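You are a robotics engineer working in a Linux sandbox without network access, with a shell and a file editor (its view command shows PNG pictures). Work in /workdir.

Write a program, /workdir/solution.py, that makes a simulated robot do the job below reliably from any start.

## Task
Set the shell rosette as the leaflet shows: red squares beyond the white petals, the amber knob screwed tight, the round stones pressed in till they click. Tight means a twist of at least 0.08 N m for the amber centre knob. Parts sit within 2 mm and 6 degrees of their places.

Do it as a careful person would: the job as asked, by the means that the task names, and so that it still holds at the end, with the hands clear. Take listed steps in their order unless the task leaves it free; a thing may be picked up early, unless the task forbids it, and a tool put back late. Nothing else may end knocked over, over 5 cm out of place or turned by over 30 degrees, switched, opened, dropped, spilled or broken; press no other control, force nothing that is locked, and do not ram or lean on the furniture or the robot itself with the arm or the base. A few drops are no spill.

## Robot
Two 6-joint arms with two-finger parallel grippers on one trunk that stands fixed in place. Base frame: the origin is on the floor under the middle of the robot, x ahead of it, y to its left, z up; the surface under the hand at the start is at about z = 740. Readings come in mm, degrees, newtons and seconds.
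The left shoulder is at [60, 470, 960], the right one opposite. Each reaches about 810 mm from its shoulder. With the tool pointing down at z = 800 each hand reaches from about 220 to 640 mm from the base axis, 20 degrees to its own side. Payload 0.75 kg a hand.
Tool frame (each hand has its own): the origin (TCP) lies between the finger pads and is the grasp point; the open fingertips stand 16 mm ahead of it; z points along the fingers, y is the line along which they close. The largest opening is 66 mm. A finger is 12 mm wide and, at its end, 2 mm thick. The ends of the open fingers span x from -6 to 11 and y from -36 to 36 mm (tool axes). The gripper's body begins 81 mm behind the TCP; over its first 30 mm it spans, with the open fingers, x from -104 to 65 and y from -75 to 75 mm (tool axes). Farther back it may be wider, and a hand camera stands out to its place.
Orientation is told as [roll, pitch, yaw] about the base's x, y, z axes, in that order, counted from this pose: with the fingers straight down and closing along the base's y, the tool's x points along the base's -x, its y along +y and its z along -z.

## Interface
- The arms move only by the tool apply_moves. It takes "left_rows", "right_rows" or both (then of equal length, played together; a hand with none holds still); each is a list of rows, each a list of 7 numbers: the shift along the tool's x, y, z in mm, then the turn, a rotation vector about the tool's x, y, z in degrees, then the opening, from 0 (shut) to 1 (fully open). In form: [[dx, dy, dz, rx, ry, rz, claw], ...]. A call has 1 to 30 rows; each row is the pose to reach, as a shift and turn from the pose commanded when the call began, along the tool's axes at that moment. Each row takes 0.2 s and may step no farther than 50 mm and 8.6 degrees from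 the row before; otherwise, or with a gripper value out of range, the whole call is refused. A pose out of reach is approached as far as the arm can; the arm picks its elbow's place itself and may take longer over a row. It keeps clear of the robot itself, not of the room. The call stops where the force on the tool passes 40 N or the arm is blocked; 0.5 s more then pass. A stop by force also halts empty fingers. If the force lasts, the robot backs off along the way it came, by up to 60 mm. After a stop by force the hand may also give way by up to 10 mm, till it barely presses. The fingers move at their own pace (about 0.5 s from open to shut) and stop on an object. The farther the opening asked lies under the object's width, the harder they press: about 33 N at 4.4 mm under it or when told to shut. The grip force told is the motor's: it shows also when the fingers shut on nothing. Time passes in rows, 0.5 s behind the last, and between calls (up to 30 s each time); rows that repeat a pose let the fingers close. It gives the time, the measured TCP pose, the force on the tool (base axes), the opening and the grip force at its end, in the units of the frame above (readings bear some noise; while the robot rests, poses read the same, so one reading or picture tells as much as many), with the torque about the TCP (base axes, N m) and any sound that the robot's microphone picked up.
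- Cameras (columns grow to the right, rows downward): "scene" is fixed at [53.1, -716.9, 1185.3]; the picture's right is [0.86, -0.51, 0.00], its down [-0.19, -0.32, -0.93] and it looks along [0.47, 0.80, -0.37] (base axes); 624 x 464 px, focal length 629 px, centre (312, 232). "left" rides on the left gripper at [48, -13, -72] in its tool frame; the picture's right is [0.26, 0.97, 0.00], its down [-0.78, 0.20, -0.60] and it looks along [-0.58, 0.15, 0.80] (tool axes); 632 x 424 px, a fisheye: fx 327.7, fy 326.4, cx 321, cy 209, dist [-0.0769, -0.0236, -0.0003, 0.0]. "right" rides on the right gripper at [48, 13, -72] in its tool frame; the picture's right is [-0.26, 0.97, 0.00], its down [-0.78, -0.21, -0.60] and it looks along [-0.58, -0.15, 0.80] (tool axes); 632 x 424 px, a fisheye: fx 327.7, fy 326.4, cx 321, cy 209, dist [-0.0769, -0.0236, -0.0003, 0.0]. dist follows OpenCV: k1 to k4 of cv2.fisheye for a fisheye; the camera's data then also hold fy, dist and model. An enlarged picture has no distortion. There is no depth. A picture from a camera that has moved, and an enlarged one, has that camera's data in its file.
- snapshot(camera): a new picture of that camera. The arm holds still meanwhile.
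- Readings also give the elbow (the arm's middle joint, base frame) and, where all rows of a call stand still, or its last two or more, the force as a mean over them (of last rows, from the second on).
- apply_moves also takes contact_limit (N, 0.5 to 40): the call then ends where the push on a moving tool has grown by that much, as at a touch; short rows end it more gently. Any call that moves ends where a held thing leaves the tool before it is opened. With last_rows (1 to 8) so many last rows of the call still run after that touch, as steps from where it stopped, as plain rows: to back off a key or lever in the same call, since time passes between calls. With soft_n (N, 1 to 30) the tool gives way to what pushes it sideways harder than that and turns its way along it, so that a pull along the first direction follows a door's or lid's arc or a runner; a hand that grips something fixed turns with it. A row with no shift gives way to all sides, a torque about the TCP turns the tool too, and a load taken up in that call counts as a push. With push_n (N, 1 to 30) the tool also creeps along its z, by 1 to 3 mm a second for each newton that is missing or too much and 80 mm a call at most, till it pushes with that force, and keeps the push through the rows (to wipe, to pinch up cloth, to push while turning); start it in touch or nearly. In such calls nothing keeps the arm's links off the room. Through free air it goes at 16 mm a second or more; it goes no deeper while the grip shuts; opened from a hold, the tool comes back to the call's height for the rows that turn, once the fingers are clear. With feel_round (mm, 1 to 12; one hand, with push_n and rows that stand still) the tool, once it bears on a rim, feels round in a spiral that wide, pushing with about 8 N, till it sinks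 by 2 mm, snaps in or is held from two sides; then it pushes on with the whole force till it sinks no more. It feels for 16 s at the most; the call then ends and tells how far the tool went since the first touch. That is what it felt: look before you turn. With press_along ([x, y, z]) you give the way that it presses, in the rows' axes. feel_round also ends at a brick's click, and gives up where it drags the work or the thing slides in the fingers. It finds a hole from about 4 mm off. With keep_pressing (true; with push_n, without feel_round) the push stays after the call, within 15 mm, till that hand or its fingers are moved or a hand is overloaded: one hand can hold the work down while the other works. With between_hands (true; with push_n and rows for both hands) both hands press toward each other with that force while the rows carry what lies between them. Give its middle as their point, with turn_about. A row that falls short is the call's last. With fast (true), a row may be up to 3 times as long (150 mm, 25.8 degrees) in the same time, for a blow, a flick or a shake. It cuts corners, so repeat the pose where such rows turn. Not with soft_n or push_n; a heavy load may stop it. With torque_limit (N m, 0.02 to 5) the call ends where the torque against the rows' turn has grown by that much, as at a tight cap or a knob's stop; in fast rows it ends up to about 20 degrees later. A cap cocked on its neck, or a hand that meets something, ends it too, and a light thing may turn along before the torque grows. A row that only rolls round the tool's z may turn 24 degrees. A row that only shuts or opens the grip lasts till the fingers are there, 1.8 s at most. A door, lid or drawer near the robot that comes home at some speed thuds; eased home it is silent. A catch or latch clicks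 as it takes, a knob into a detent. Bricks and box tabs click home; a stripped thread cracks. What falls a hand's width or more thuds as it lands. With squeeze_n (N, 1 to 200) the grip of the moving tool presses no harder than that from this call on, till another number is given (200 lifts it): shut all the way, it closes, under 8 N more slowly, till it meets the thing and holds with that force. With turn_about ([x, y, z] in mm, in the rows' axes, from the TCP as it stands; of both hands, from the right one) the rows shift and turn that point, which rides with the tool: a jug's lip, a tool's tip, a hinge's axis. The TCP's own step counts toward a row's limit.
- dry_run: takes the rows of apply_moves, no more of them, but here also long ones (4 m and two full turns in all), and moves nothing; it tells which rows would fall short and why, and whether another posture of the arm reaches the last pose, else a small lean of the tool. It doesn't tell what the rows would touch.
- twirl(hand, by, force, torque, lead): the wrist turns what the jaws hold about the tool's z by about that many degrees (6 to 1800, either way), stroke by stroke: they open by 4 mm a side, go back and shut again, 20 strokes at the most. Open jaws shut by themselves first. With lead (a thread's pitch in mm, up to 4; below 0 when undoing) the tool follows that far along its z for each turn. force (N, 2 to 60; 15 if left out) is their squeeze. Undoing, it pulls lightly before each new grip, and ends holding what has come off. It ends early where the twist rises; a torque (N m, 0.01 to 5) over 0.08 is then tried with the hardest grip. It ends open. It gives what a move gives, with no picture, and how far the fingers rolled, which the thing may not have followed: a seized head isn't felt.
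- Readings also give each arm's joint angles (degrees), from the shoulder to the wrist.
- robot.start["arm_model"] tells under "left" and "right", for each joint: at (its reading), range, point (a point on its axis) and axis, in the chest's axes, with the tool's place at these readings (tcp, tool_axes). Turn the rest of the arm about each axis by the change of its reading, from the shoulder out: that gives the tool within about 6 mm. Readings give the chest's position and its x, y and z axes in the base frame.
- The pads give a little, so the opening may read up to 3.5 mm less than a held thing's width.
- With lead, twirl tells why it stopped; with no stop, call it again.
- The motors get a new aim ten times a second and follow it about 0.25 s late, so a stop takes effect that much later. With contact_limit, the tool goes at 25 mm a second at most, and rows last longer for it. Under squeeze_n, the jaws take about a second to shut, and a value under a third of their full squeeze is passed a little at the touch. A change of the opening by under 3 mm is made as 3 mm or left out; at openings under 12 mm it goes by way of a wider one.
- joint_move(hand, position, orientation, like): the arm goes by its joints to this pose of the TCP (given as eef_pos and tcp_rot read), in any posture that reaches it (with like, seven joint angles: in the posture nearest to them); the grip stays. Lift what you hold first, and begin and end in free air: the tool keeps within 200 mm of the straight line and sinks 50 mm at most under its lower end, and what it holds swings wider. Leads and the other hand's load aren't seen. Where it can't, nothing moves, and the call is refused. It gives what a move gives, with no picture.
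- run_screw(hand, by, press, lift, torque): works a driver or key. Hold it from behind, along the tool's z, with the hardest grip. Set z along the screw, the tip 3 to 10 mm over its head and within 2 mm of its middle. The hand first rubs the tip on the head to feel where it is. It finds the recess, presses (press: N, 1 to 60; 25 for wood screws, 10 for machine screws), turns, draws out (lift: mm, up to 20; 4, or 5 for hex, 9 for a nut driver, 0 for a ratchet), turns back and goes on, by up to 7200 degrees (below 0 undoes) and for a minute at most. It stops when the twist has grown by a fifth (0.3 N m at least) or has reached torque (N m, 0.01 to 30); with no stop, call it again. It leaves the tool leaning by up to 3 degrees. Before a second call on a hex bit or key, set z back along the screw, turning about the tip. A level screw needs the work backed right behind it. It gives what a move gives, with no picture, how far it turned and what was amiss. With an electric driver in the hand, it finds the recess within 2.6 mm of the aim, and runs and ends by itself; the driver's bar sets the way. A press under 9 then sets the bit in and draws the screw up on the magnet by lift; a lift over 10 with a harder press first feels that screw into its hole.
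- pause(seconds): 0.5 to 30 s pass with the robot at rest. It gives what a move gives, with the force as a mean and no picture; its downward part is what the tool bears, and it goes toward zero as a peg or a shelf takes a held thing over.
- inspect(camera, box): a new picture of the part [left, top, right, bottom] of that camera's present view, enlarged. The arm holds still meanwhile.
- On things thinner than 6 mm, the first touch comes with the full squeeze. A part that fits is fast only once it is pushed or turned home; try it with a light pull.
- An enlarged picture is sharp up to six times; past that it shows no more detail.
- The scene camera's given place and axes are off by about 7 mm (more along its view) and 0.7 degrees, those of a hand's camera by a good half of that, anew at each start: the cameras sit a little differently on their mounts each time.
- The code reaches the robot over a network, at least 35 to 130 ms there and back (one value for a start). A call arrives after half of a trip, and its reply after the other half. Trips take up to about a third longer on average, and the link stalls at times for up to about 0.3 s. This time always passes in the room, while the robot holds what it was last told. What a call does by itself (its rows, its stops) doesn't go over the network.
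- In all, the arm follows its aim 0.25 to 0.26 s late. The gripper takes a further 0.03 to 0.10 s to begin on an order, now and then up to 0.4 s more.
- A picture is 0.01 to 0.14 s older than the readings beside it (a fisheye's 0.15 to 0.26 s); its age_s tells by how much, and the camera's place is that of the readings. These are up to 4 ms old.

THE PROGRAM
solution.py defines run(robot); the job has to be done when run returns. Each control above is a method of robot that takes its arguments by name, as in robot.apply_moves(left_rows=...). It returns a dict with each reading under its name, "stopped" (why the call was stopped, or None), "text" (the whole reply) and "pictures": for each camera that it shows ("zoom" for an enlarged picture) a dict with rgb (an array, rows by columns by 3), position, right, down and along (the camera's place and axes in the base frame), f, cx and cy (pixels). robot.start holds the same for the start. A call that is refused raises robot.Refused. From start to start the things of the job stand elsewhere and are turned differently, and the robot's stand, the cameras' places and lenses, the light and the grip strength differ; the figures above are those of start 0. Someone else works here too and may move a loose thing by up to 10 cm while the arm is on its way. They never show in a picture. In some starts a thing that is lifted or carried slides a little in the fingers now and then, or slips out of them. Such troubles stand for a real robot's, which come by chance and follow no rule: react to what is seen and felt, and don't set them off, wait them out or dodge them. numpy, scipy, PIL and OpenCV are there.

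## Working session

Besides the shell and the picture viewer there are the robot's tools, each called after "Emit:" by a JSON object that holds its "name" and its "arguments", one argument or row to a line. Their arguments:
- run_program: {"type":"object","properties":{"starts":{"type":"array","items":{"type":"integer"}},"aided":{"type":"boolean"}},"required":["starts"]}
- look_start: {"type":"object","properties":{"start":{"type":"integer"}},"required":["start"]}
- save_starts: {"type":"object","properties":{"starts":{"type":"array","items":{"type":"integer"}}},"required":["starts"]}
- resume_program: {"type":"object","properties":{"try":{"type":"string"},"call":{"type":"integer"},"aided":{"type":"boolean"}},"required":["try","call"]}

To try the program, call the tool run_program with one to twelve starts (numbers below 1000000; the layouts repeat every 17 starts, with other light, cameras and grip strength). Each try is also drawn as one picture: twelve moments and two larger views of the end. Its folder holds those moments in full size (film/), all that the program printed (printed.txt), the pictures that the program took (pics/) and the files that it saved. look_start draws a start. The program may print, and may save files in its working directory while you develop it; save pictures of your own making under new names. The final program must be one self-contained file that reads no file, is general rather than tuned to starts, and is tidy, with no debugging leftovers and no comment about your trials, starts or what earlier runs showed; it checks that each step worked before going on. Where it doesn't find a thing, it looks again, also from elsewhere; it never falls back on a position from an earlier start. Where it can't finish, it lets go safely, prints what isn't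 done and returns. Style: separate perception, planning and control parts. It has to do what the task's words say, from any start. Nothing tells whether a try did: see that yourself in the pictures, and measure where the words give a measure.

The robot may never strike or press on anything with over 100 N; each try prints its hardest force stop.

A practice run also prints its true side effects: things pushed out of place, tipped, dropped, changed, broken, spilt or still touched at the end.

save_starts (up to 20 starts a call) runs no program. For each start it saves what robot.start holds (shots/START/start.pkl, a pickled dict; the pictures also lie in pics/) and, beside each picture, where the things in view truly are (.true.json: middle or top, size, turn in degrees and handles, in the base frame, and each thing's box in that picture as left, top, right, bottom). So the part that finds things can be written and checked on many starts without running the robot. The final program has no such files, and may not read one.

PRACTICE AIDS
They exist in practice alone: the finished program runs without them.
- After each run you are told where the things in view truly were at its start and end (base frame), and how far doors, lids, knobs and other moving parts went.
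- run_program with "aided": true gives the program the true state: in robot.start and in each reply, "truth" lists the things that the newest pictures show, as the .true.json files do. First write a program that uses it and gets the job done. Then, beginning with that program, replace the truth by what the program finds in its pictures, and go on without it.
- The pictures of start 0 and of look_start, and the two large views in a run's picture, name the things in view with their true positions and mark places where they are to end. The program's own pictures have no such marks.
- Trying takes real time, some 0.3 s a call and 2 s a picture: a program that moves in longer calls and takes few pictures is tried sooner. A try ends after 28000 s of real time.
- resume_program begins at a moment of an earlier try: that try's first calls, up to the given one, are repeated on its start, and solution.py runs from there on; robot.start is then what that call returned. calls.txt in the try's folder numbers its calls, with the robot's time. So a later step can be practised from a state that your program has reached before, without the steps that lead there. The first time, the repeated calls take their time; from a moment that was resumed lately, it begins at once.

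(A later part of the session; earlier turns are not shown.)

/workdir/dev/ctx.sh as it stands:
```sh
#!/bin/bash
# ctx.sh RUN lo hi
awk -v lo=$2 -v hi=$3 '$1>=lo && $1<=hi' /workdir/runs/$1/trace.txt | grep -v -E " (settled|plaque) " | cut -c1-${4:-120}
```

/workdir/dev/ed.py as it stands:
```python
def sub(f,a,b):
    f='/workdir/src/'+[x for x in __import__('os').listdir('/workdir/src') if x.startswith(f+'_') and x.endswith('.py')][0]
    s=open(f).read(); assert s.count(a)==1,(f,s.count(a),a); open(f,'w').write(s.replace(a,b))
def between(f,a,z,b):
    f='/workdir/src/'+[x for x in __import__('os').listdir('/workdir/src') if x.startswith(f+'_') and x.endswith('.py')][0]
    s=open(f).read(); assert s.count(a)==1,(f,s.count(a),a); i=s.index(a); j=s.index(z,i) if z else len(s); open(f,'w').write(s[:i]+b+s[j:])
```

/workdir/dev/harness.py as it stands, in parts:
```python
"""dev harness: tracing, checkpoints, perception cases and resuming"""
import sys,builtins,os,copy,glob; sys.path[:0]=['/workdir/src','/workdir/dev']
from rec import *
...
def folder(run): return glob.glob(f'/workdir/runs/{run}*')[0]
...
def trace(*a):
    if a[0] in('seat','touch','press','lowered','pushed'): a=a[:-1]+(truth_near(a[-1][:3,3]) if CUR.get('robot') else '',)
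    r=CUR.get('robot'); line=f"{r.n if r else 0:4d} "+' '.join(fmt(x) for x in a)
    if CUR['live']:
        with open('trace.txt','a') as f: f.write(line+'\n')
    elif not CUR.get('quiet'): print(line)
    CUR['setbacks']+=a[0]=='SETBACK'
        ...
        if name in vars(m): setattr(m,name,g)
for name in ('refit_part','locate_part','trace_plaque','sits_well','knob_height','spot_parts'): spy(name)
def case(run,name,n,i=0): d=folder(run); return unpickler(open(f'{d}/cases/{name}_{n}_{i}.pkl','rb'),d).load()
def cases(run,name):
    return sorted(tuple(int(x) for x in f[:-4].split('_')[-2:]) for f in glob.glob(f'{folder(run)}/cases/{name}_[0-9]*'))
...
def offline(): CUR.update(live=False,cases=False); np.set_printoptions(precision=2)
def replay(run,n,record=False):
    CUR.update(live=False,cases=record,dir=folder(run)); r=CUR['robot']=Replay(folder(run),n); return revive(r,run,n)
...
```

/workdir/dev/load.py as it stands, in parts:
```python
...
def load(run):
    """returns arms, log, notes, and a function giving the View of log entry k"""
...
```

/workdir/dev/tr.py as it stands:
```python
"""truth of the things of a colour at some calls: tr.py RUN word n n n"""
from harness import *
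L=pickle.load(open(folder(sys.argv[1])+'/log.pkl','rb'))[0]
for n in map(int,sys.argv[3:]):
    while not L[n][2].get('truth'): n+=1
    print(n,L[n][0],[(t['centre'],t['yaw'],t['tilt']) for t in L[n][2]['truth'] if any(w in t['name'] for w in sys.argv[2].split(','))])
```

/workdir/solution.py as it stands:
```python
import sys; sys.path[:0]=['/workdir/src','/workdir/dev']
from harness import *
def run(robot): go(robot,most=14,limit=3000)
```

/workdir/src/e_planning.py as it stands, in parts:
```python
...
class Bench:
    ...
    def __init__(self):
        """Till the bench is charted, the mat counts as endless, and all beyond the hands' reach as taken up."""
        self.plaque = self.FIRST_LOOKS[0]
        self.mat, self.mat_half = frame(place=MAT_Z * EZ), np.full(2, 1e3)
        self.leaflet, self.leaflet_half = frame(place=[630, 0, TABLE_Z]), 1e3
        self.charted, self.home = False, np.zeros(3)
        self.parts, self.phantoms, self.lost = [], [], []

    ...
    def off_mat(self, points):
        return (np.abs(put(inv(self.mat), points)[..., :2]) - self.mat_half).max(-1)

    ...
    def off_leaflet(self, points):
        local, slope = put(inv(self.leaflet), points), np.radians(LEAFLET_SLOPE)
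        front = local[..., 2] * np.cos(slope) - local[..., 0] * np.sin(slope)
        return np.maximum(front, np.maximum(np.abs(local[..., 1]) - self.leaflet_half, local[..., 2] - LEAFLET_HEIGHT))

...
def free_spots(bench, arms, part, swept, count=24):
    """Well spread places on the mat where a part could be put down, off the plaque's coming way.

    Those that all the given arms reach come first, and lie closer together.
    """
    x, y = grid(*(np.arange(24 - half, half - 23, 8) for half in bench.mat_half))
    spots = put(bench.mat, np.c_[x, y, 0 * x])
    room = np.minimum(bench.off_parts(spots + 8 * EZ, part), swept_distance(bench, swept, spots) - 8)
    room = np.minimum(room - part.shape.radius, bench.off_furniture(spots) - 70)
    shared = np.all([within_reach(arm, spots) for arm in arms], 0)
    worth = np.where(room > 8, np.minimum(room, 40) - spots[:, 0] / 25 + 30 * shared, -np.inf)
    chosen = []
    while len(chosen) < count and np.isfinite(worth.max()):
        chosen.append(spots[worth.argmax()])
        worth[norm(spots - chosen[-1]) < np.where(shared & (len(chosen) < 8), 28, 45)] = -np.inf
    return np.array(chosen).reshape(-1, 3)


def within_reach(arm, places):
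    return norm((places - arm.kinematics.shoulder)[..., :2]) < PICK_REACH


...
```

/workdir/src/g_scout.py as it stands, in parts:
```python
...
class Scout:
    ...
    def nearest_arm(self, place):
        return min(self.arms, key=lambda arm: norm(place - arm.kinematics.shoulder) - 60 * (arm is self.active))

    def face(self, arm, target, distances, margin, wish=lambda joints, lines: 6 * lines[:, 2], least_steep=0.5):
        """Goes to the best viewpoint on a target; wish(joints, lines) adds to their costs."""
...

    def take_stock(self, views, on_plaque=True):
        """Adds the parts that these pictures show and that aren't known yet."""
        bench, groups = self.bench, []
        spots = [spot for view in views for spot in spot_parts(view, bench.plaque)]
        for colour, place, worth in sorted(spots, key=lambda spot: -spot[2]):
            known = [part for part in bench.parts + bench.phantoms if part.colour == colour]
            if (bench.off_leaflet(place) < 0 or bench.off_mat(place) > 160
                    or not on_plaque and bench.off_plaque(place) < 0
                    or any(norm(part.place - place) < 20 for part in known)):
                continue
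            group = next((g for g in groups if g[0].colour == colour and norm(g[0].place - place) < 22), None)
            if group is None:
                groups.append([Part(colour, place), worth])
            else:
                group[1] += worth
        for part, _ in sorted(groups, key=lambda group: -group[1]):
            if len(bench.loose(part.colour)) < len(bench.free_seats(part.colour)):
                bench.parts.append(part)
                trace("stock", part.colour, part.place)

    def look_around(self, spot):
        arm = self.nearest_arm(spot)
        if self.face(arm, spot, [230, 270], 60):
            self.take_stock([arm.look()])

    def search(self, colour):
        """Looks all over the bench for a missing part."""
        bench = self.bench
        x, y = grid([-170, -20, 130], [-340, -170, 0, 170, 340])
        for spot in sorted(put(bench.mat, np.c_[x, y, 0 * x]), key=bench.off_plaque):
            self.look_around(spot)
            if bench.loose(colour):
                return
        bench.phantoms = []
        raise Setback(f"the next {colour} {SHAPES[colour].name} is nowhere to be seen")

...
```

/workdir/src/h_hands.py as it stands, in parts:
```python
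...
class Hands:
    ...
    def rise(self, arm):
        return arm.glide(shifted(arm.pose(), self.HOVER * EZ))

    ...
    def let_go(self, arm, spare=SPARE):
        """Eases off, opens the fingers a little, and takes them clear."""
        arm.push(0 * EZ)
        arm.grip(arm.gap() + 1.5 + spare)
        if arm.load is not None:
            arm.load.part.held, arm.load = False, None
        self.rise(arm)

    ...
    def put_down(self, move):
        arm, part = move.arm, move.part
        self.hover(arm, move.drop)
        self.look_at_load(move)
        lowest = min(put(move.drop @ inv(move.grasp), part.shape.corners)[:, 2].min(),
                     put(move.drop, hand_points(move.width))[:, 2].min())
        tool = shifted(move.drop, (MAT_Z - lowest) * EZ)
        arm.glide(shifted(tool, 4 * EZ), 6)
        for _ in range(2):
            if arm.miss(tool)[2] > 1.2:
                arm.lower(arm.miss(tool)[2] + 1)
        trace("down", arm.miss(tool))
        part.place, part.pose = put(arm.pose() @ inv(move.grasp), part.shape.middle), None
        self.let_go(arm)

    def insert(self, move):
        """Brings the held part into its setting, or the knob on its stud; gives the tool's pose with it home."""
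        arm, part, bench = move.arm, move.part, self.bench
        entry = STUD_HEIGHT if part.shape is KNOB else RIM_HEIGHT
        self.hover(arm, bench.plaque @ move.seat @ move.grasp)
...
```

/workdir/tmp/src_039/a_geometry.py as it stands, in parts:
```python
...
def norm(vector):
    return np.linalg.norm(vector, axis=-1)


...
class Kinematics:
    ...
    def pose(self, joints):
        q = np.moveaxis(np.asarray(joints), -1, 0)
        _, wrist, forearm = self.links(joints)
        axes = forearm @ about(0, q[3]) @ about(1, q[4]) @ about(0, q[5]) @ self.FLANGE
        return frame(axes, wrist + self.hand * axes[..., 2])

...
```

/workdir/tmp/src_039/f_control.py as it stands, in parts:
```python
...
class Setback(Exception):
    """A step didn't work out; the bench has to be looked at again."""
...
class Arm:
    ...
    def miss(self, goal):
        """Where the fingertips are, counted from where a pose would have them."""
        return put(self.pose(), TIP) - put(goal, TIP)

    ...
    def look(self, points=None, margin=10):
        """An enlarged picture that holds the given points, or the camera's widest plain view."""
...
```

```bash
cd /workdir; python3 - <<'E'
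import sys
sys.path.insert(0,'dev')
from harness import *
L=pickle.load(open(folder('042_start97')+'/log.pkl','rb'))[0]
prev=[]
for n in sorted(L):
    t=L[n][2].get('truth')
    if not t: continue
    for x in t:
        if 'teal' in x['name'] or 'white' in x['name']:
            c=np.array(x['centre'])
            if not any(nm==x['name'] and np.linalg.norm(p-c)<6 for nm,p in prev):
                prev.append((x['name'],c))
                if n<800 and (c[2]<790 or 'teal' in x['name']) and not 520<n<715: print(n,L[n][0],x['name'],x['centre'],x['tilt'])
E
grep -E "SETBACK|====|stock" runs/042_start97/trace.txt | cut -c1-130 | awk '$1<450' | head -60
```

```text
1 joint_move white shell petal [510.0, 286.0, 757.0] 0
1 joint_move white shell petal [476.0, 225.0, 757.0] 0
1 joint_move white shell petal [632.0, 284.0, 757.0] 0
1 joint_move teal round stone [367.0, 189.0, 747.0] 0
1 joint_move teal round stone [390.0, 106.0, 757.0] 0
1 joint_move teal round stone [412.0, 52.0, 757.0] 0
107 apply_moves teal round stone [412.0, 53.0, 781.0] 1
108 apply_moves teal round stone [402.0, 242.0, 782.0] 0
110 apply_moves teal round stone [401.0, 241.0, 762.0] 0
115 apply_moves white shell petal [415.0, 207.0, 757.0] 0
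141 apply_moves teal round stone [391.0, 105.0, 782.0] 0
142 apply_moves teal round stone [409.0, 207.0, 782.0] 1
144 apply_moves teal round stone [410.0, 207.0, 772.0] 0
428 apply_moves white shell petal [510.0, 284.0, 781.0] 0
432 apply_moves white shell petal [442.0, 122.0, 786.0] 0
435 apply_moves white shell petal [442.0, 122.0, 778.0] 1
455 apply_moves white shell petal [631.0, 284.0, 781.0] 0
456 apply_moves white shell petal [489.0, 255.0, 783.0] 1
458 apply_moves white shell petal [486.0, 258.0, 759.0] 0
475 apply_moves white shell petal [449.0, 48.0, 781.0] 1
502 apply_moves white shell petal [416.0, 205.0, 781.0] 1
502 apply_moves teal round stone [411.0, 206.0, 796.0] 1
503 apply_moves teal round stone [484.0, 253.0, 797.0] 1
505 apply_moves teal round stone [484.0, 254.0, 775.0] 1
729 apply_moves white shell petal [496.0, 257.0, 782.0] 4
729 apply_moves teal round stone [491.0, 260.0, 797.0] 10
731 apply_moves white shell petal [498.0, 257.0, 761.0] 4
731 apply_moves teal round stone [493.0, 260.0, 777.0] 10
748 apply_moves teal round stone [436.0, 499.0, 751.0] 90
764 apply_moves white shell petal [494.0, 245.0, 757.0] 0
774 apply_moves white shell petal [495.0, 245.0, 782.0] 0
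  98 stock teal [405.9 -26.7 757.7]
  98 stock red [488.3 -269.6 757.7]
  98 stock blue [488.4 -204.0 757.7]
  98 stock pink [476.4 154.9 757.7]
  98 stock teal [365.6 -48.4 757.7]
  98 stock teal [412.0 48.6 757.7]
  98 stock teal [389.8 103.2 757.7]
  98 stock white [480.7 221.9 757.7]
  98 stock teal [388.1 -152.6 757.7]
  98 stock red [527.1 -250.9 757.7]
  98 stock amber [438.0 -209.6 764.1]
  98 stock pink [559.4 203.1 757.7]
  98 stock blue [585.6 -220.2 757.7]
  98 stock white [636.3 282.5 757.7]
  98 stock pink [626.8 167.2 757.7]
  98 stock red [677.0 -278.1 757.7]
  98 stock blue [659.1 -193.8 757.7]
  98 stock teal [369.2 182.0 757.7]
  98 stock white [514.5 283.2 757.7]
  98 ==== teal [412.0 48.6 757.7] 0 0
 114 ==== pink [476.4 154.9 757.7] 0 0
 133 ==== teal [389.8 103.2 757.7] 0 0
 149 ==== drag [-104.0 112.0 0.0] right 35.00
 166 ==== amber [438.0 -209.6 764.1] 0 1
 168 ==== teal [388.1 -152.6 757.7] 0 0
 183 ==== teal [365.6 -48.4 757.7] 0 0
 199 ==== teal [405.9 -26.7 757.7] 0 0
 215 ==== drag [0.0 -168.0 0.0] left 30.00
 233 ==== amber [438.9 -210.2 763.6] 1 1
 381 ==== blue [488.4 -204.0 757.7] 0 0
 398 ==== drag [8.0 168.0 0.0] left 30.00
 416 ==== white [480.7 221.9 757.7] 0 3
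 438 ==== press left 0.00
 447 ==== white [636.3 282.5 757.7] 0 2
```

```bash
cd /workdir; bash dev/ctx.sh 042_start97 133 149 150; grep -h " down " runs/04*/trace.txt | awk '{gsub(/[\[\]]/,""); print $5}' | sort -n | awk '{a[NR]=$1} END {print NR, a[1], a[int(NR*0.05)], a[int(NR/2)], a[int(NR*0.95)], a[NR-5],a[NR-4],a[NR-3],a[NR-2],a[NR-1], a[NR]}'; cat src/f_control.py
```

```text
 133 station [-104.0 112.0 0.0]
 133 ==== teal [389.8 103.2 757.7] 0 0
 135 measure teal 1 0.92 0.34 [391.0 104.5 750.0] [0.0 0.0 1.0] 0.00
 135 plan left False tilt 0.00 0.00
 137 pick refit [0.3 0.2 0.1 -0.0 0.0 -0.2] 0.93
 140 shut 19.10 20.90 [-0.5 -0.0 -0.3]
 143 in hand [-0.1 0.2 0.6 -0.0 0.6 0.0] 0.80
 146 down [2.3 -1.9 9.7]
 149 station [-104.0 112.0 0.0]
 149 ==== drag [-104.0 112.0 0.0] right 35.00
180 -1.8 -1.2 -0.0 1.1 1.2 1.2 1.5 2.1 2.6 9.7
from e_planning import *
# ======================================================================================
# Control: one arm with its hand and camera
# ======================================================================================


class Setback(Exception):
    """A step didn't work out; the bench has to be looked at again."""


class GiveUp(Exception):
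    """The job can't be carried on."""


class Link:
    """The robot, its newest readings, and how many stones it has heard click in and not pop out."""

    def __init__(self, robot):
        self.robot, self.state, self.clicks = robot, robot.start, 0

    def call(self, name, **arguments):
        try:
            reply = getattr(self.robot, name)(**arguments)
        except self.robot.Refused as refusal:
            raise Setback(f"the robot refused a call: {refusal}") from None
        if "left_eef_pos" in reply:
            self.state = reply
        heard = str(reply.get("heard"))
        self.clicks += ("snap" in heard or "click" in heard) - ("pop" in heard)
        if reply.get("heard") or reply.get("stopped"): trace("!!", reply.get("heard"), (reply.get("stopped") or "")[:90])
        return reply


class Arm:
    """Moves to true poses: it undoes the joints' reading errors and leads them by their friction."""

    ALL, SHOULDER, WRIST = np.ones(6, bool), np.arange(6) == 1, np.arange(6) > 2
    STIFFNESS = np.array([2.2, 4.6, 4.0, 0.6, 0.65, 0.2])  # N m per degree
    SHORT = np.array([0, 0.12, 0, 0.04, 0.04, 0.04])  # fine moves aim this much short, as turning back is coarse

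    def __init__(self, link, name):
        start = link.robot.start
        self.link, self.name, self.side = link, name, 1 if name == "left" else -1
        self.kinematics = Kinematics(start["arm_model"][name], np.array(start["chest position"]))
        self.lens = start["pictures"][name]
        self.mount = inv(self.reading()) @ camera_pose(self.lens)
        self.errors, self.mat, self.finger_edges = np.zeros(15), None, np.zeros((2, 0, 3))
        self.opening, self.load, self.last_read = FULL_GAP, None, (None, None)
        self.sense, self.trim = np.ones(6), np.zeros((2, 6))
        self.lose_aim()

    def value(self, key):
        return self.link.state[f"{self.name}_{key}"]

    def gap(self):
        return self.value("finger_gap")

    def reading(self):
        roll, pitch, yaw = self.value("tcp_rot")
        return frame(about(2, yaw) @ about(1, pitch) @ about(0, roll) @ DOWN, self.value("eef_pos"))

    def read(self):
        """The joints' readings, made finer with the help of the tool's."""
        if self.last_read[0] is not self.link.state:
            joints = self.kinematics.joints(self.reading())
            told = np.delete(self.value("joint angles"), 2) * np.where([1, 0, 0, 1, 0, 1], -self.side, 1)
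            slopes = self.kinematics.slopes(joints)
            self.last_read = self.link.state, joints + np.linalg.solve(slopes.T @ slopes + np.eye(6), told - joints)
        return self.last_read[1]

    @property
    def eye(self):
        return nudged(self.mount, self.errors[6:12])

    def joints(self):
        return self.read() + self.errors[:6]

    def pose_at(self, joints):
        return shifted(self.kinematics.pose(joints), self.errors[12:])

    def joints_for(self, pose, least_bend=14):
        """The joints for a true pose. The elbow stays bent, as friction reads as a large force in a straight arm."""
        return self.kinematics.joints(shifted(pose, -self.errors[12:]), least_bend)

    def pose(self):
        return self.pose_at(self.joints())

    def points(self):
        """Points all over the hand and on what it holds, in the tool's frame."""
        if self.load is None:
            return hand_points(max(self.gap(), self.opening))
        return np.vstack([hand_points(self.gap()), put(inv(self.load.grasp), self.load.part.shape.corners[::5])])

    def lead(self, joints, sense):
        """How far the aim has to stand off for the joints to arrive here, moving in that sense."""
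        reach = norm((self.kinematics.links(joints)[1] - self.kinematics.shoulder)[:2])
        rising = np.array([0.14, np.interp(reach, [300, 600], [0, -0.42]), 0.07, 0.13, 0.1, 0.12])
        falling = np.array([-0.12, np.interp(reach, [150, 600], [-0.9, -3.1]), -0.65, -0.17, -0.22, -0.08])
        rising, falling = rising + self.trim[1], falling + self.trim[0]
        return (rising + falling + sense * (rising - falling)) / 2

    def lose_aim(self):
        self.aim, self.synced = self.read() + self.lead(self.read(), 0), False

    def adrift(self):
        """Whether the joints rest farther from their aim than friction explains."""
        joints = self.read()
        play = (self.lead(joints, 1) - self.lead(joints, -1)) / 2
        return (np.abs(self.aim - joints - self.lead(joints, 0)) > play + 1.3).any()

    def sync(self):
        """Tells the motors an absolute aim, so that it is known again. Only in free air."""
        self.lose_aim()
        pose = self.kinematics.pose(self.aim)
        m = pose[:3, :3] @ DOWN
        angles = np.degrees([np.arctan2(m[2, 1], m[2, 2]), -np.arcsin(m[2, 0]), np.arctan2(m[1, 0], m[0, 0])])
        self.link.call("joint_move", hand=self.name, position=pose[:3, 3].tolist(),
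                       orientation=angles.tolist(), like=self.value("joint angles"))
        self.synced = True

    def send(self, aims, **options):
        """Plays a list of joint aims, one row each; False when the robot stopped short."""
        poses = self.kinematics.pose(np.array(aims))
        while len(poses):
            steps = inv(self.kinematics.pose(self.aim)) @ poses[:30]
            rows = np.array([np.r_[step[:3, 3], rotvec(step), self.opening / FULL_GAP] for step in steps])
            rows = rows[:np.argmax(np.r_[norm(rows[:, 3:6]) > 120, True])]
            reply = self.link.call("apply_moves", **{self.name + "_rows": rows.tolist()}, **options)
            if reply["stopped"]:
                self.lose_aim()
                return False
            self.aim, poses = self.kinematics.joints(poses[len(rows) - 1]), poses[len(rows):]
        return True

    def sweep(self, aims, pace, **options):
        """Takes the aim through some joint places, in rows of at most pace mm, and rests it at the last."""
        rows = [self.aim]
        for aim in aims:
            probe = self.kinematics.pose(np.linspace(rows[-1], aim, 9))
            moves = np.array([offset(a, b) for a, b in zip(probe, probe[1:])])
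            count = np.ceil(8 * max(norm(moves[:, :3]).max() / pace, norm(moves[:, 3:]).max() / 8, 0.01))
            rows += list(np.linspace(rows[-1], aim, int(count) + 1)[1:])
        return self.send(rows[1:] + rows[-1:], **options)

    def follow(self, path, pace=40.0, moving=ALL, bias=0, **options):
        """Takes some or all of the joints through a list of true places; long moves refine their lead."""
        aims, here, run = [], self.joints(), np.zeros(6)
        idle = self.read() + self.lead(self.read(), 0)
        for goal in path:
            change = (goal - here) * moving
            self.sense = np.where(np.abs(change) > 0.02, np.sign(change), self.sense)
            run = np.where(run * self.sense > 0, run, 0) + change
            aims.append(np.where(moving, goal - self.errors[:6] + self.lead(goal, self.sense) + bias, idle))
            here = goal
        done = self.sweep(aims, pace, **options)
        if done and self.synced and not self.adrift():
            short = np.clip(here - self.joints(), -0.4, 0.4) * (np.abs(run) > 1.2)
            self.trim[(self.sense > 0) * 1, range(6)] += 0.3 * short
            self.trim = np.clip(self.trim, -0.8, 0.8)
        return done

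    def glide(self, goal, pace=8.0):
        """Goes to a pose along a straight line."""
        start = self.pose()
        change = offset(start, goal)
        count = int(np.ceil(max(norm(change[:3]) / 12, norm(change[3:]) / 6, 0.01)))
        return self.follow([self.joints_for(nudged(start, change * k / count)) for k in range(1, count + 1)], pace)

    def miss(self, goal):
        """Where the fingertips are, counted from where a pose would have them."""
        return put(self.pose(), TIP) - put(goal, TIP)

    def posture_near(self, goal):
        """Joints that bring the fingertips to a goal close by, with the coarse waist and elbow at rest."""
        joints, fine, tip = self.joints(), self.SHOULDER | self.WRIST, frame(place=TIP)
        weights = np.repeat([1, 0.3], 3)
        for _ in range(2):
            slopes = weights[:, None] * self.kinematics.slopes(joints, TIP)[:, fine]
            joints[fine] += np.linalg.lstsq(slopes, weights * offset(self.pose_at(joints) @ tip, goal @ tip))[0]
        return joints

    def settle(self, goal, tolerance, leeway, rise=0.0, tries=6):
        """Lines the fingertips up so that the shoulder alone would take them to a goal, rise mm below."""
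        bias, sense = np.zeros(6), np.zeros(6)
        for attempt in range(tries + 1):
            miss, arc = self.miss(goal), self.kinematics.slopes(self.joints(), TIP)[:3, 1]
            astray = abs(miss[2] - rise) > leeway * (1 + attempt / 6)
            if not astray and norm(miss - arc * miss[2] / arc[2]) < tolerance * (1 + attempt / 10):
                trace("settled", attempt, miss - arc * miss[2] / arc[2], miss[2] - rise)
                return True
            joints = self.posture_near(goal) + self.SHOULDER * rise / arc[2]
            moving = self.WRIST | self.SHOULDER * astray
            before, sense = sense, np.where(moving, np.sign(joints - self.joints()), sense)
            bias = np.where(sense == before, bias, -self.SHORT * sense)
            if attempt == tries or not self.follow([joints], 8, moving, bias):
                trace("unsettled", miss - arc * miss[2] / arc[2], miss[2] - rise)
                return False
            bias += 0.7 * moving * np.clip(joints - self.joints(), -0.3, 0.3)

    def lower(self, depth):
        """Lowers the fingertips with the shoulder alone, till they touch or are that much deeper."""
        joints = self.joints()
        turn = depth / self.kinematics.slopes(joints, TIP)[2, 1]
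        return self.follow([joints - self.SHOULDER * turn], 4, self.SHOULDER)

    def push(self, force):
        """Bears on what the fingertips touch with about this force, in newtons along the base's axes."""
        torques = np.degrees(self.kinematics.slopes(self.read(), TIP)[:3].T @ force) / 1000
        sense = np.clip(3 * torques / self.STIFFNESS, -1, 1)
        aim = self.read() + self.lead(self.read(), sense) + torques / self.STIFFNESS
        return self.sweep([np.r_[aim[:5], self.aim[5]]], 5)

    def bear_down(self, goal, force):
        """Pushes down, and a little sideways toward a goal."""
        return self.push(np.r_[np.clip(-1.3 * self.miss(goal)[:2], -1 - force / 4, 1 + force / 4), -force])

    def roll(self, angle, **options):
        """Turns the wrist alone to an angle."""
        return self.sweep([np.r_[self.aim[:5], angle - self.errors[5]]], 40, **options)

    def grip(self, opening):
        self.opening = min(opening, FULL_GAP)
        return self.send([self.aim] * 4)

    def lens_pixels(self, points):
        """Places of base frame points in the hand camera's fisheye picture."""
        local = put(inv(self.pose() @ self.eye), points)
        radius = norm(local[..., :2]) + 1e-9
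        angle = np.minimum(np.arctan2(radius, local[..., 2]), 1.3)
        bent = angle * np.polyval(np.r_[self.lens["dist"][::-1], 1], angle ** 2)
        scale = np.array([self.lens["f"], self.lens["fy"]])
        return [self.lens["cx"], self.lens["cy"]] + scale * local[..., :2] * (bent / radius)[..., None]

    def look(self, points=None, margin=10):
        """An enlarged picture that holds the given points, or the camera's widest plain view."""
        height, width = self.lens["rgb"].shape[:2]
        low, high = np.array([width - height, 0]) / 2, np.array([width + height, 2 * height]) / 2
        if points is not None:
            pixels = self.lens_pixels(points)
            side = np.clip(np.ptp(pixels, axis=0).max() + 2 * margin, 100, height)
            low = np.clip((pixels.min(0) + pixels.max(0) - side) / 2, [70, 0], [width - 70 - side, height - side])
            high = low + side
        box = [int(round(v)) for v in (*low, *high)]
        return View(self.link.call("inspect", camera=self.name, box=box)["pictures"]["zoom"], self)
```

```bash
cd /workdir; cp -r src tmp/src_042; cat > /tmp/e.py <<'E'
import sys; sys.path.insert(0,'/workdir/dev')
from ed import *
sub('e','self.parts, self.phantoms, self.lost = [], [], []','self.parts, self.phantoms, self.lost, self.blocked = [], [], [], []')
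sub('e','''    shared = np.all([within_reach(arm, spots) for arm in arms], 0)
''','''    room = np.min([room] + [norm((spots - place)[:, :2]) - 45 for place in bench.blocked[-2:]], 0)
    shared = np.all([within_reach(arm, spots) for arm in arms], 0)
''')
sub('h','''        trace("down", arm.miss(tool))
        part.place, part.pose = put(arm.pose() @ inv(move.grasp), part.shape.middle), None
        self.let_go(arm)
''','''        trace("down", arm.miss(tool))
        part.place, part.pose = put(arm.pose() @ inv(move.grasp), part.shape.middle), None
        if arm.miss(tool)[2] > 5:
            self.bench.blocked.append(part.place)
            self.rise(arm)
            raise Setback(f"something lies where {part} was to be put down")
        self.let_go(arm)
''')
sub('g','''    def take_stock(self, views, on_plaque=True):
        """Adds the parts that these pictures show and that aren't known yet."""''','''    def take_stock(self, views, on_plaque=True, range_off_mat=160):
        """Adds the parts that these pictures show and that aren't known yet."""''')
sub('g','bench.off_mat(place) > 160','bench.off_mat(place) > range_off_mat')
sub('g','''    def look_around(self, spot):
        arm = self.nearest_arm(spot)
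        if self.face(arm, spot, [230, 270], 60):
            self.take_stock([arm.look()])
''','''    def look_around(self, spot):
        arm = self.nearest_arm(spot)
        if self.face(arm, spot, [230, 270], 60):
            self.take_stock([arm.look()], True, max(160, self.bench.off_mat(spot) + 130))
''')
sub('g','[-340, -170, 0, 170, 340])','np.arange(-510, 511, 170))')
E
python3 /tmp/e.py; sed -i 's/c\[.scout.\].bench.lost=list/vars(c["scout"].bench).setdefault("blocked",[]); &/' dev/harness.py; cat dev/steps.py; ls runs/042_start97/ck | tr '\n' ' '
```

```text
import sys; sys.path[:0]=['/workdir/src','/workdir/dev']
from harness import *
RUN,N,STEPS='036_start43',355,3
def run(robot):
    r,job=restore(robot,RUN,N); job.MOST_STEPS=STEPS
    try: job.work()
    finally: r.save(); print(''.join(l for l in open('trace.txt') if ' settled' not in l and ' plaque ' not in l))
1004.pkl 1024.pkl 1028.pkl 1044.pkl 1052.pkl 1071.pkl 1086.pkl 1101.pkl 1124.pkl 114.pkl 1140.pkl 1193.pkl 1247.pkl 1301.pkl 133.pkl 149.pkl 166.pkl 168.pkl 183.pkl 199.pkl 215.pkl 233.pkl 258.pkl 381.pkl 398.pkl 416.pkl 438.pkl 447.pkl 462.pkl 482.pkl 491.pkl 493.pkl 509.pkl 532.pkl 536.pkl 556.pkl 560.pkl 582.pkl 586.pkl 607.pkl 611.pkl 613.pkl 630.pkl 634.pkl 655.pkl 659.pkl 672.pkl 692.pkl 696.pkl 715.pkl 719.pkl 736.pkl 755.pkl 765.pkl 783.pkl 792.pkl 814.pkl 823.pkl 840.pkl 853.pkl 872.pkl 882.pkl 904.pkl 913.pkl 931.pkl 955.pkl 970.pkl 98.pkl 994.pkl start.pkl 
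```

View /workdir/start0/pics/000_scene.png

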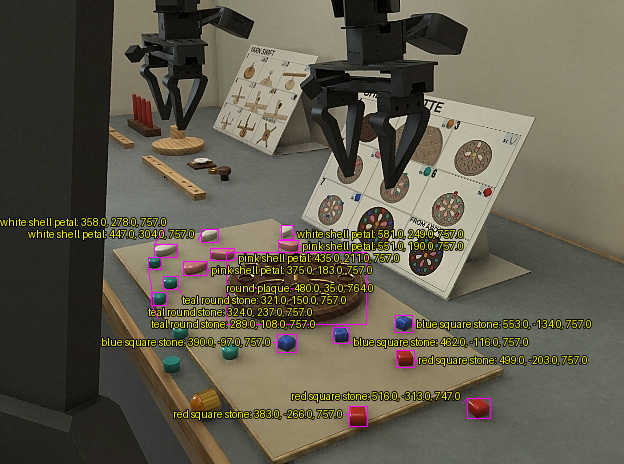

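```bash
cd /workdir; sed -i "s/^RUN,N,STEPS=.*/RUN,N,STEPS='042_start97',133,3/" dev/steps.py; cp dev/steps.py solution.py
```

```text
(no output)
```

Emit:
{"name": "resume_program", "arguments": {
  "try": "042_start97",
  "call": 133,
  "aided": true
}}

```text
start 97: the program ran to its end; ended at 389 s after 60 calls; force stops 0; side effects: none; picture: runs/043_start97/film.png
truly, at the start (base frame, mm): round plaque middle [580.0, -23.0, 764.0], turned -90.0 degrees; white shell petal middle [510.0, 286.0, 757.0], turned -62.0 degrees; red square stone middle [529.0, -249.0, 757.0], turned 49.0 degrees; pink shell petal middle [475.0, 159.0, 757.0], turned -135.0 degrees; blue square stone middle [490.0, -203.0, 757.0], turned -105.0 degrees; white shell petal middle [476.0, 225.0, 757.0], turned -20.0 degrees; red square stone middle [490.0, -268.0, 757.0], turned -98.0 degrees; pink shell petal middle [624.0, 170.0, 757.0], turned 82.0 degrees; blue square stone middle [660.0, -191.0, 757.0], turned 52.0 degrees; white shell petal middle [632.0, 284.0, 757.0], turned 64.0 degrees; red square stone middle [678.0, -275.0, 757.0], turned 155.0 degrees; pink shell petal middle [556.0, 209.0, 757.0], turned -49.0 degrees; blue square stone middle [587.0, -218.0, 757.0], turned -79.0 degrees; teal round stone middle [367.0, 189.0, 747.0], turned 174.0 degrees; teal round stone middle [390.0, 106.0, 757.0], turned 0.0 degrees; teal round stone middle [412.0, 52.0, 757.0], turned -64.0 degrees
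truly, at the end (base frame, mm): round plaque middle [476.0, 89.0, 764.0], turned -90.0 degrees; white shell petal middle [510.0, 286.0, 757.0], turned -62.0 degrees; red square stone middle [529.0, -249.0, 757.0], turned 49.0 degrees; pink shell petal middle [584.0, 257.0, 757.0], turned 150.0 degrees; blue square stone middle [490.0, -203.0, 757.0], turned -105.0 degrees; white shell petal middle [416.0, 206.0, 757.0], turned -7.0 degrees; red square stone middle [490.0, -268.0, 757.0], turned -98.0 degrees; pink shell petal middle [624.0, 170.0, 757.0], turned 82.0 degrees; blue square stone middle [660.0, -191.0, 757.0], turned 52.0 degrees; white shell petal middle [632.0, 284.0, 757.0], turned 64.0 degrees; red square stone middle [678.0, -275.0, 757.0], turned 155.0 degrees; pink shell petal middle [556.0, 209.0, 757.0], turned -49.0 degrees; blue square stone middle [587.0, -218.0, 757.0], turned -79.0 degrees; teal round stone middle [367.0, 189.0, 747.0], turned 174.0 degrees; teal round stone middle [528.0, 241.0, 757.0], turned 93.0 degrees; teal round stone middle [400.0, 242.0, 757.0], turned -39.0 degrees
Setback: something lies where the teal round stone was to be put down.
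 133 station [-104.0 112.0 0.0]
 133 ==== teal [389.8 103.2 757.7] 0 0
 135 measure teal 1 0.92 0.35 [391.3 104.4 749.9] [0.0 0.0 1.0] 0.00
 135 plan left False tilt 0.00 0.00
 137 pick refit [-0.1 0.1 0.0 0.0 -0.0 0.2] 0.94
 140 shut 19.10 20.90 [-0.5 -0.2 0.1]
 143 in hand [-0.5 0.2 0.3 -0.0 0.7 -0.0] 0.76
 146 down [2.7 -0.7 9.9]
 147 SETBACK something lies where the teal round stone was to be put down
 151 in hand [0.5 0.0 -3.5 -0.0 1.2 -0.0] 0.92
 153 down [0.3 0.5 -0.2]
 158 station [-104.0 112.0 0.0]
 158 ==== teal [507.7 105.4 760.8] 1 0
 160 measure teal 1 0.93 0.31 [505.9 99.4 749.5] [0.0 -0.0 1.0] 0.00
 160 plan left False tilt 10.00 10.00
 162 pick refit [-0.1 -0.3 0.2 -0.0 0.0 0.1] 0.88
 167 shut 19.40 20.90 [-0.9 -0.1 -1.2]
 170 in hand [0.2 0.1 -0.4 -0.0 0.5 -0.0] 0.95
 172 down [-0.9 0.6 0.4]
 175 station [-104.0 112.0 0.0]
 175 ==== drag [-104.0 112.0 0.0] right 35.00
 184 shut 5.00 6 [1.0 0.4 1.3]
 188 dragged [1.1 1.3 0.3] 5.00 [7.2 11.9 2.0]
```

```bash
cd /workdir; sed -i "s/^RUN,N,STEPS=.*/RUN,N,STEPS='042_start97',1140,6/" dev/steps.py; cp dev/steps.py solution.py
```

```text
(no output)
```

Emit:
{"name": "resume_program", "arguments": {
  "try": "042_start97",
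  "call": 1140,
  "aided": true
}}

```text
start 97: the program ran to its end; ended at 2274 s after 99 calls; force stops 0; side effects: none; picture: runs/044_start97/film.png
truly, at the start (base frame, mm): round plaque middle [580.0, -23.0, 764.0], turned -90.0 degrees; white shell petal middle [510.0, 286.0, 757.0], turned -62.0 degrees; red square stone middle [529.0, -249.0, 757.0], turned 49.0 degrees; pink shell petal middle [475.0, 159.0, 757.0], turned -135.0 degrees; blue square stone middle [490.0, -203.0, 757.0], turned -105.0 degrees; white shell petal middle [476.0, 225.0, 757.0], turned -20.0 degrees; red square stone middle [490.0, -268.0, 757.0], turned -98.0 degrees; pink shell petal middle [624.0, 170.0, 757.0], turned 82.0 degrees; blue square stone middle [660.0, -191.0, 757.0], turned 52.0 degrees; white shell petal middle [632.0, 284.0, 757.0], turned 64.0 degrees; red square stone middle [678.0, -275.0, 757.0], turned 155.0 degrees; pink shell petal middle [556.0, 209.0, 757.0], turned -49.0 degrees; blue square stone middle [587.0, -218.0, 757.0], turned -79.0 degrees; teal round stone middle [367.0, 189.0, 747.0], turned 174.0 degrees; teal round stone middle [390.0, 106.0, 757.0], turned 0.0 degrees; teal round stone middle [412.0, 52.0, 757.0], turned -64.0 degrees
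truly, at the end (base frame, mm): round plaque middle [452.0, -93.0, 764.0], turned -83.0 degrees; white shell petal middle [441.0, 120.0, 757.0], turned 127.0 degrees; red square stone middle [528.0, -250.0, 757.0], turned 49.0 degrees; pink shell petal middle [479.0, 132.0, 757.0], turned 67.0 degrees; blue square stone middle [490.0, -225.0, 757.0], turned -149.0 degrees; white shell petal middle [506.0, 93.0, 757.0], turned 1.0 degrees; red square stone middle [489.0, -269.0, 757.0], turned -98.0 degrees; pink shell petal middle [499.0, 255.0, 757.0], turned 124.0 degrees; blue square stone middle [659.0, -192.0, 757.0], turned 52.0 degrees; white shell petal middle [443.0, 51.0, 757.0], turned -109.0 degrees; red square stone middle [677.0, -276.0, 757.0], turned 155.0 degrees; pink shell petal middle [470.0, 56.0, 760.0], turned -48.0 degrees; blue square stone middle [586.0, -219.0, 757.0], turned -79.0 degrees; teal round stone middle [449.0, 169.0, 757.0], turned 145.0 degrees; teal round stone middle [512.0, -48.0, 777.0], turned -126.0 degrees; teal round stone middle [389.0, 123.0, 757.0], turned -54.0 degrees
Setback: the plaque isn't where it was seen.
1142 stock teal [495.4 69.9 757.7]
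1142 ==== teal [495.4 69.9 757.7] 0 1
1147 measure teal 1 0.90 0.67 [497.4 72.9 760.6] [1.0 -0.0 0.0] 0.01
1147 plan left False tilt 20.01 20.00
1149 pick refit [-0.4 0.4 0.4 -0.0 0.0 0.2] 0.96
1152 shut 19.10 20.90 [0.4 -0.1 -0.5]
1156 in hand [0.3 -0.0 0.0 0.0 -1.0 -0.1] 0.90
1158 down [-0.9 -0.4 0.5]
1161 ==== teal [442.3 142.9 761.0] 1 1
1163 measure teal 1 0.92 0.67 [442.9 134.5 761.4] [1.0 -0.0 -0.0] 0.00
1163 plan left False tilt 40.00 41.00
1166 pick refit [0.0 0.1 0.1 -0.0 0.0 -0.1] 0.97
1170 shut 19.10 20.90 [2.0 -0.4 0.4]
1173 in hand [-0.3 -0.0 0.3 -0.0 0.5 0.0] 0.97
1175 down [-0.9 -0.0 -0.2]
1178 ==== teal [402.7 71.3 758.0] 2 1
1180 measure teal 1 0.94 0.32 [402.3 71.0 749.2] [0.0 -0.0 1.0] 0.00
1180 plan right True tilt 20.00 20.00
1185 pick refit [-0.2 0.1 0.0 -0.0 0.0 0.1] 0.93
1189 shut 19.10 20.90 [0.3 0.1 -0.3]
1192 in hand [-0.3 -0.1 0.6 -0.0 -0.9 0.0] 0.76
1198 in hand [0.3 0.1 -0.8 0.0 0.1 -0.0] 0.92
1200 down [-1.2 -1.3 0.3]
1205 ==== teal [401.5 -234.4 759.8] 3 1
1207 measure teal 1 0.91 0.41 [399.5 -235.8 750.0] [0.0 0.0 1.0] 0.00
1207 plan right True tilt 20.00 20.00
1210 pick refit [0.2 0.1 -0.2 0.0 0.0 -0.0] 0.93
1216 shut 19.40 20.90 [-0.6 0.5 -0.7]
1219 in hand [-0.3 -0.1 -0.6 0.0 0.0 -0.0] 0.85
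1219 as held [44.0 52.6 60.1 -4.1 47.6 9.6] [0.1] -0.48 -1.04
1224 lowered [0.2 0.4 2.8] 6.80 TRUE z 780 tilt 1
1225 pushed [-0.1 -0.1 1.1] 7.50 TRUE z 779 tilt 1
1226 held press 8 [-1.1 -1.0 1.2] 8.50
1227 held press 13 [-1.2 -1.2 1.0] 14.90
1230 ==== press right 12.50
1232 seat teal [0.2 0.1 1.1 -0.0 0.1 -0.1] 0.83 TRUE z 779 tilt 0
1236 touch [1.1 -0.3 1.2] 4.70 TRUE z 779 tilt 0
1237 !! snap 
1237 press 10 [-1.4 -1.4 -0.2] 14.60 TRUE z 777 tilt 1
```

```bash
cd /workdir; python3 dev/tr.py 042_start97 plaque,white,pink 420 950 1000 1140; python3 dev/tr.py 044_start97 plaque,white,pink 1141
```

```text
420 inspect [([467.0, 86.0, 764.0], -85.0, 0), ([509.0, 286.0, 757.0], -62.0, 0), ([583.0, 256.0, 757.0], 150.0, 0), ([415.0, 206.0, 757.0], -7.0, 0), ([623.0, 170.0, 757.0], 82.0, 0), ([631.0, 284.0, 757.0], 64.0, 0), ([555.0, 209.0, 757.0], -49.0, 0)]
950 apply_moves [([464.0, 90.0, 764.0], -83.0, 0), ([438.0, 124.0, 777.0], 126.0, 0), ([480.0, 129.0, 777.0], 67.0, 0), ([506.0, 94.0, 777.0], 6.0, 0), ([421.0, 85.0, 777.0], -173.0, 0), ([446.0, 50.0, 777.0], -114.0, 0), ([489.0, 56.0, 777.0], -54.0, 0)]
1000 apply_moves [([477.0, -75.0, 764.0], -83.0, 0), ([452.0, -41.0, 777.0], 127.0, 0), ([494.0, -36.0, 777.0], 68.0, 0), ([520.0, -70.0, 777.0], 7.0, 0), ([435.0, -81.0, 777.0], -172.0, 0), ([461.0, -115.0, 777.0], -113.0, 0), ([503.0, -109.0, 777.0], -53.0, 0)]
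1140 apply_moves [([476.0, -76.0, 764.0], -83.0, 0), ([451.0, -42.0, 777.0], 127.0, 0), ([493.0, -37.0, 777.0], 67.0, 0), ([519.0, -71.0, 777.0], 6.0, 0), ([434.0, -81.0, 777.0], -172.0, 0), ([459.0, -115.0, 777.0], -114.0, 0), ([502.0, -110.0, 777.0], -53.0, 0)]
1141 apply_moves [([453.0, -92.0, 764.0], -83.0, 0), ([442.0, 122.0, 757.0], 126.0, 0), ([479.0, 133.0, 757.0], 67.0, 0), ([506.0, 93.0, 757.0], 1.0, 0), ([443.0, 51.0, 757.0], -109.0, 0), ([470.0, 56.0, 760.0], -48.0, 90)]
```

View /workdir/runs/044_start97/film.png

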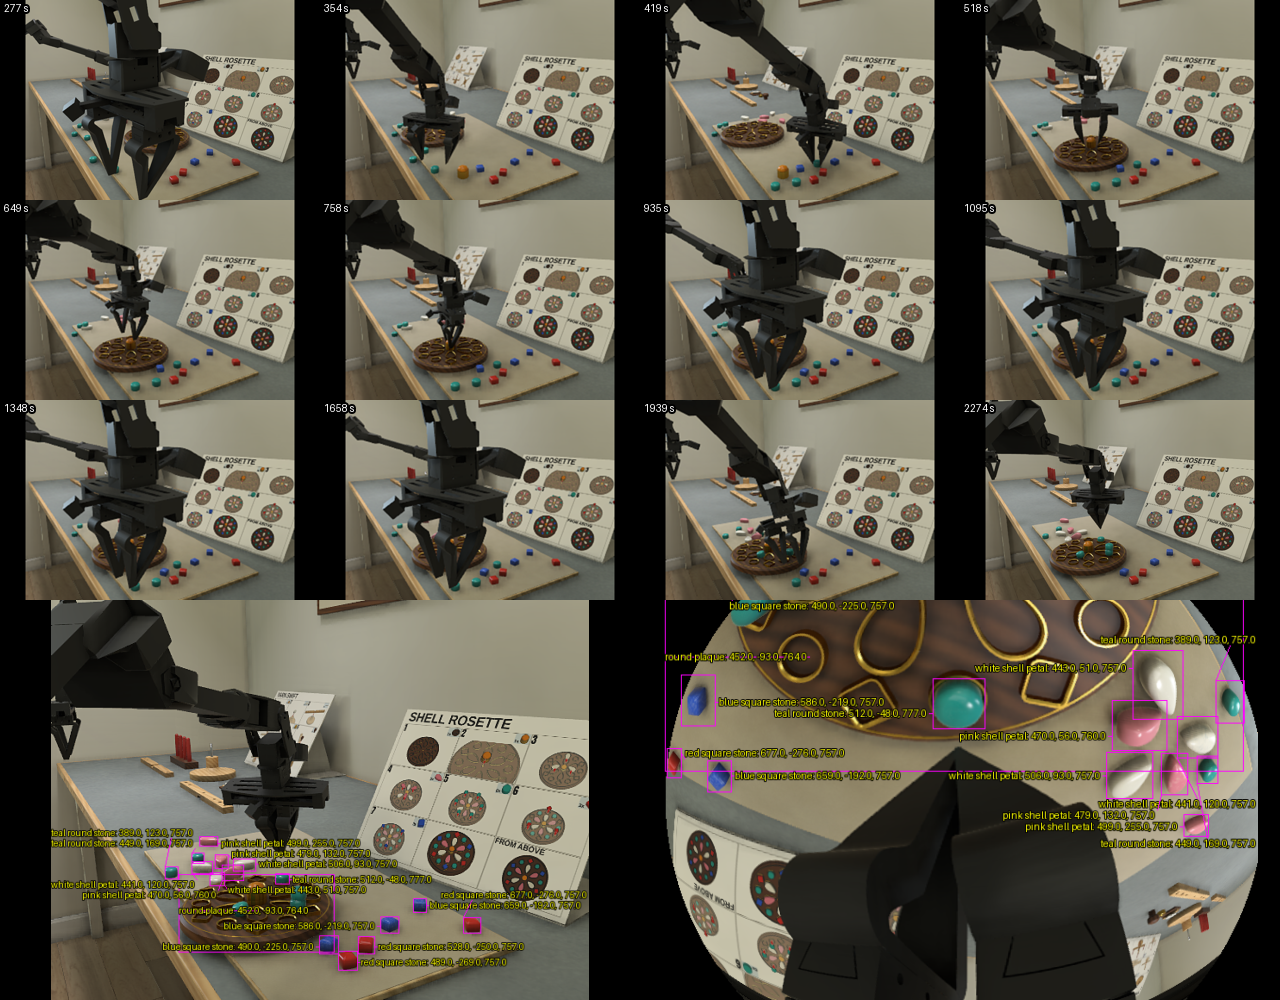

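```bash
cd /workdir; python3 - <<'E'
import sys
sys.path.insert(0,'dev')
from harness import *
offline()
job=replay('042_start97',1140); b=job.bench
for n,i in cases('042_start97','spot_parts'):
    if 1140<n<1195:
        a,k=case('042_start97','spot_parts',n,i)
        s=[(c,p.round(),round(w,2),round(b.off_mat(p))) for c,p,w in M['spot_parts'](*a) if b.off_mat(p)>30 and b.off_leaflet(p)>0]
        print(n,a[0].pose[:3,3].round(),s)
E
```

```text
1142 [473. -86. 964.] []
1144 [358.   1. 974.] []
1146 [ 517. -167.  981.] []
1148 [ 410. -174.  978.] []
1150 [ 594.  -80. 1000.] []
1154 [ 444.  191. 1004.] []
1158 [ 584. -213. 1005.] []
1163 [345. 160. 978.] []
1168 [ 496. -382.  978.] []
1173 [ 584.  163. 1004.] []
1177 [ 340. -363.  978.] []
1179 [ 618. -356. 1014.] []
1184 [496. 329. 979.] []
1186 [371. 269. 976.] [('teal', array([440., 492., 758.]), np.float64(0.54), 207)]
1188 [ 618.  303. 1014.] []
1193 [ 486. -100.  962.] []
```

```bash
cd /workdir; cp dev/full.py solution.py; cat solution.py
```

```text
import sys; sys.path[:0]=['/workdir/src','/workdir/dev']
from harness import *
def run(robot): go(robot,most=14,limit=3000)
```

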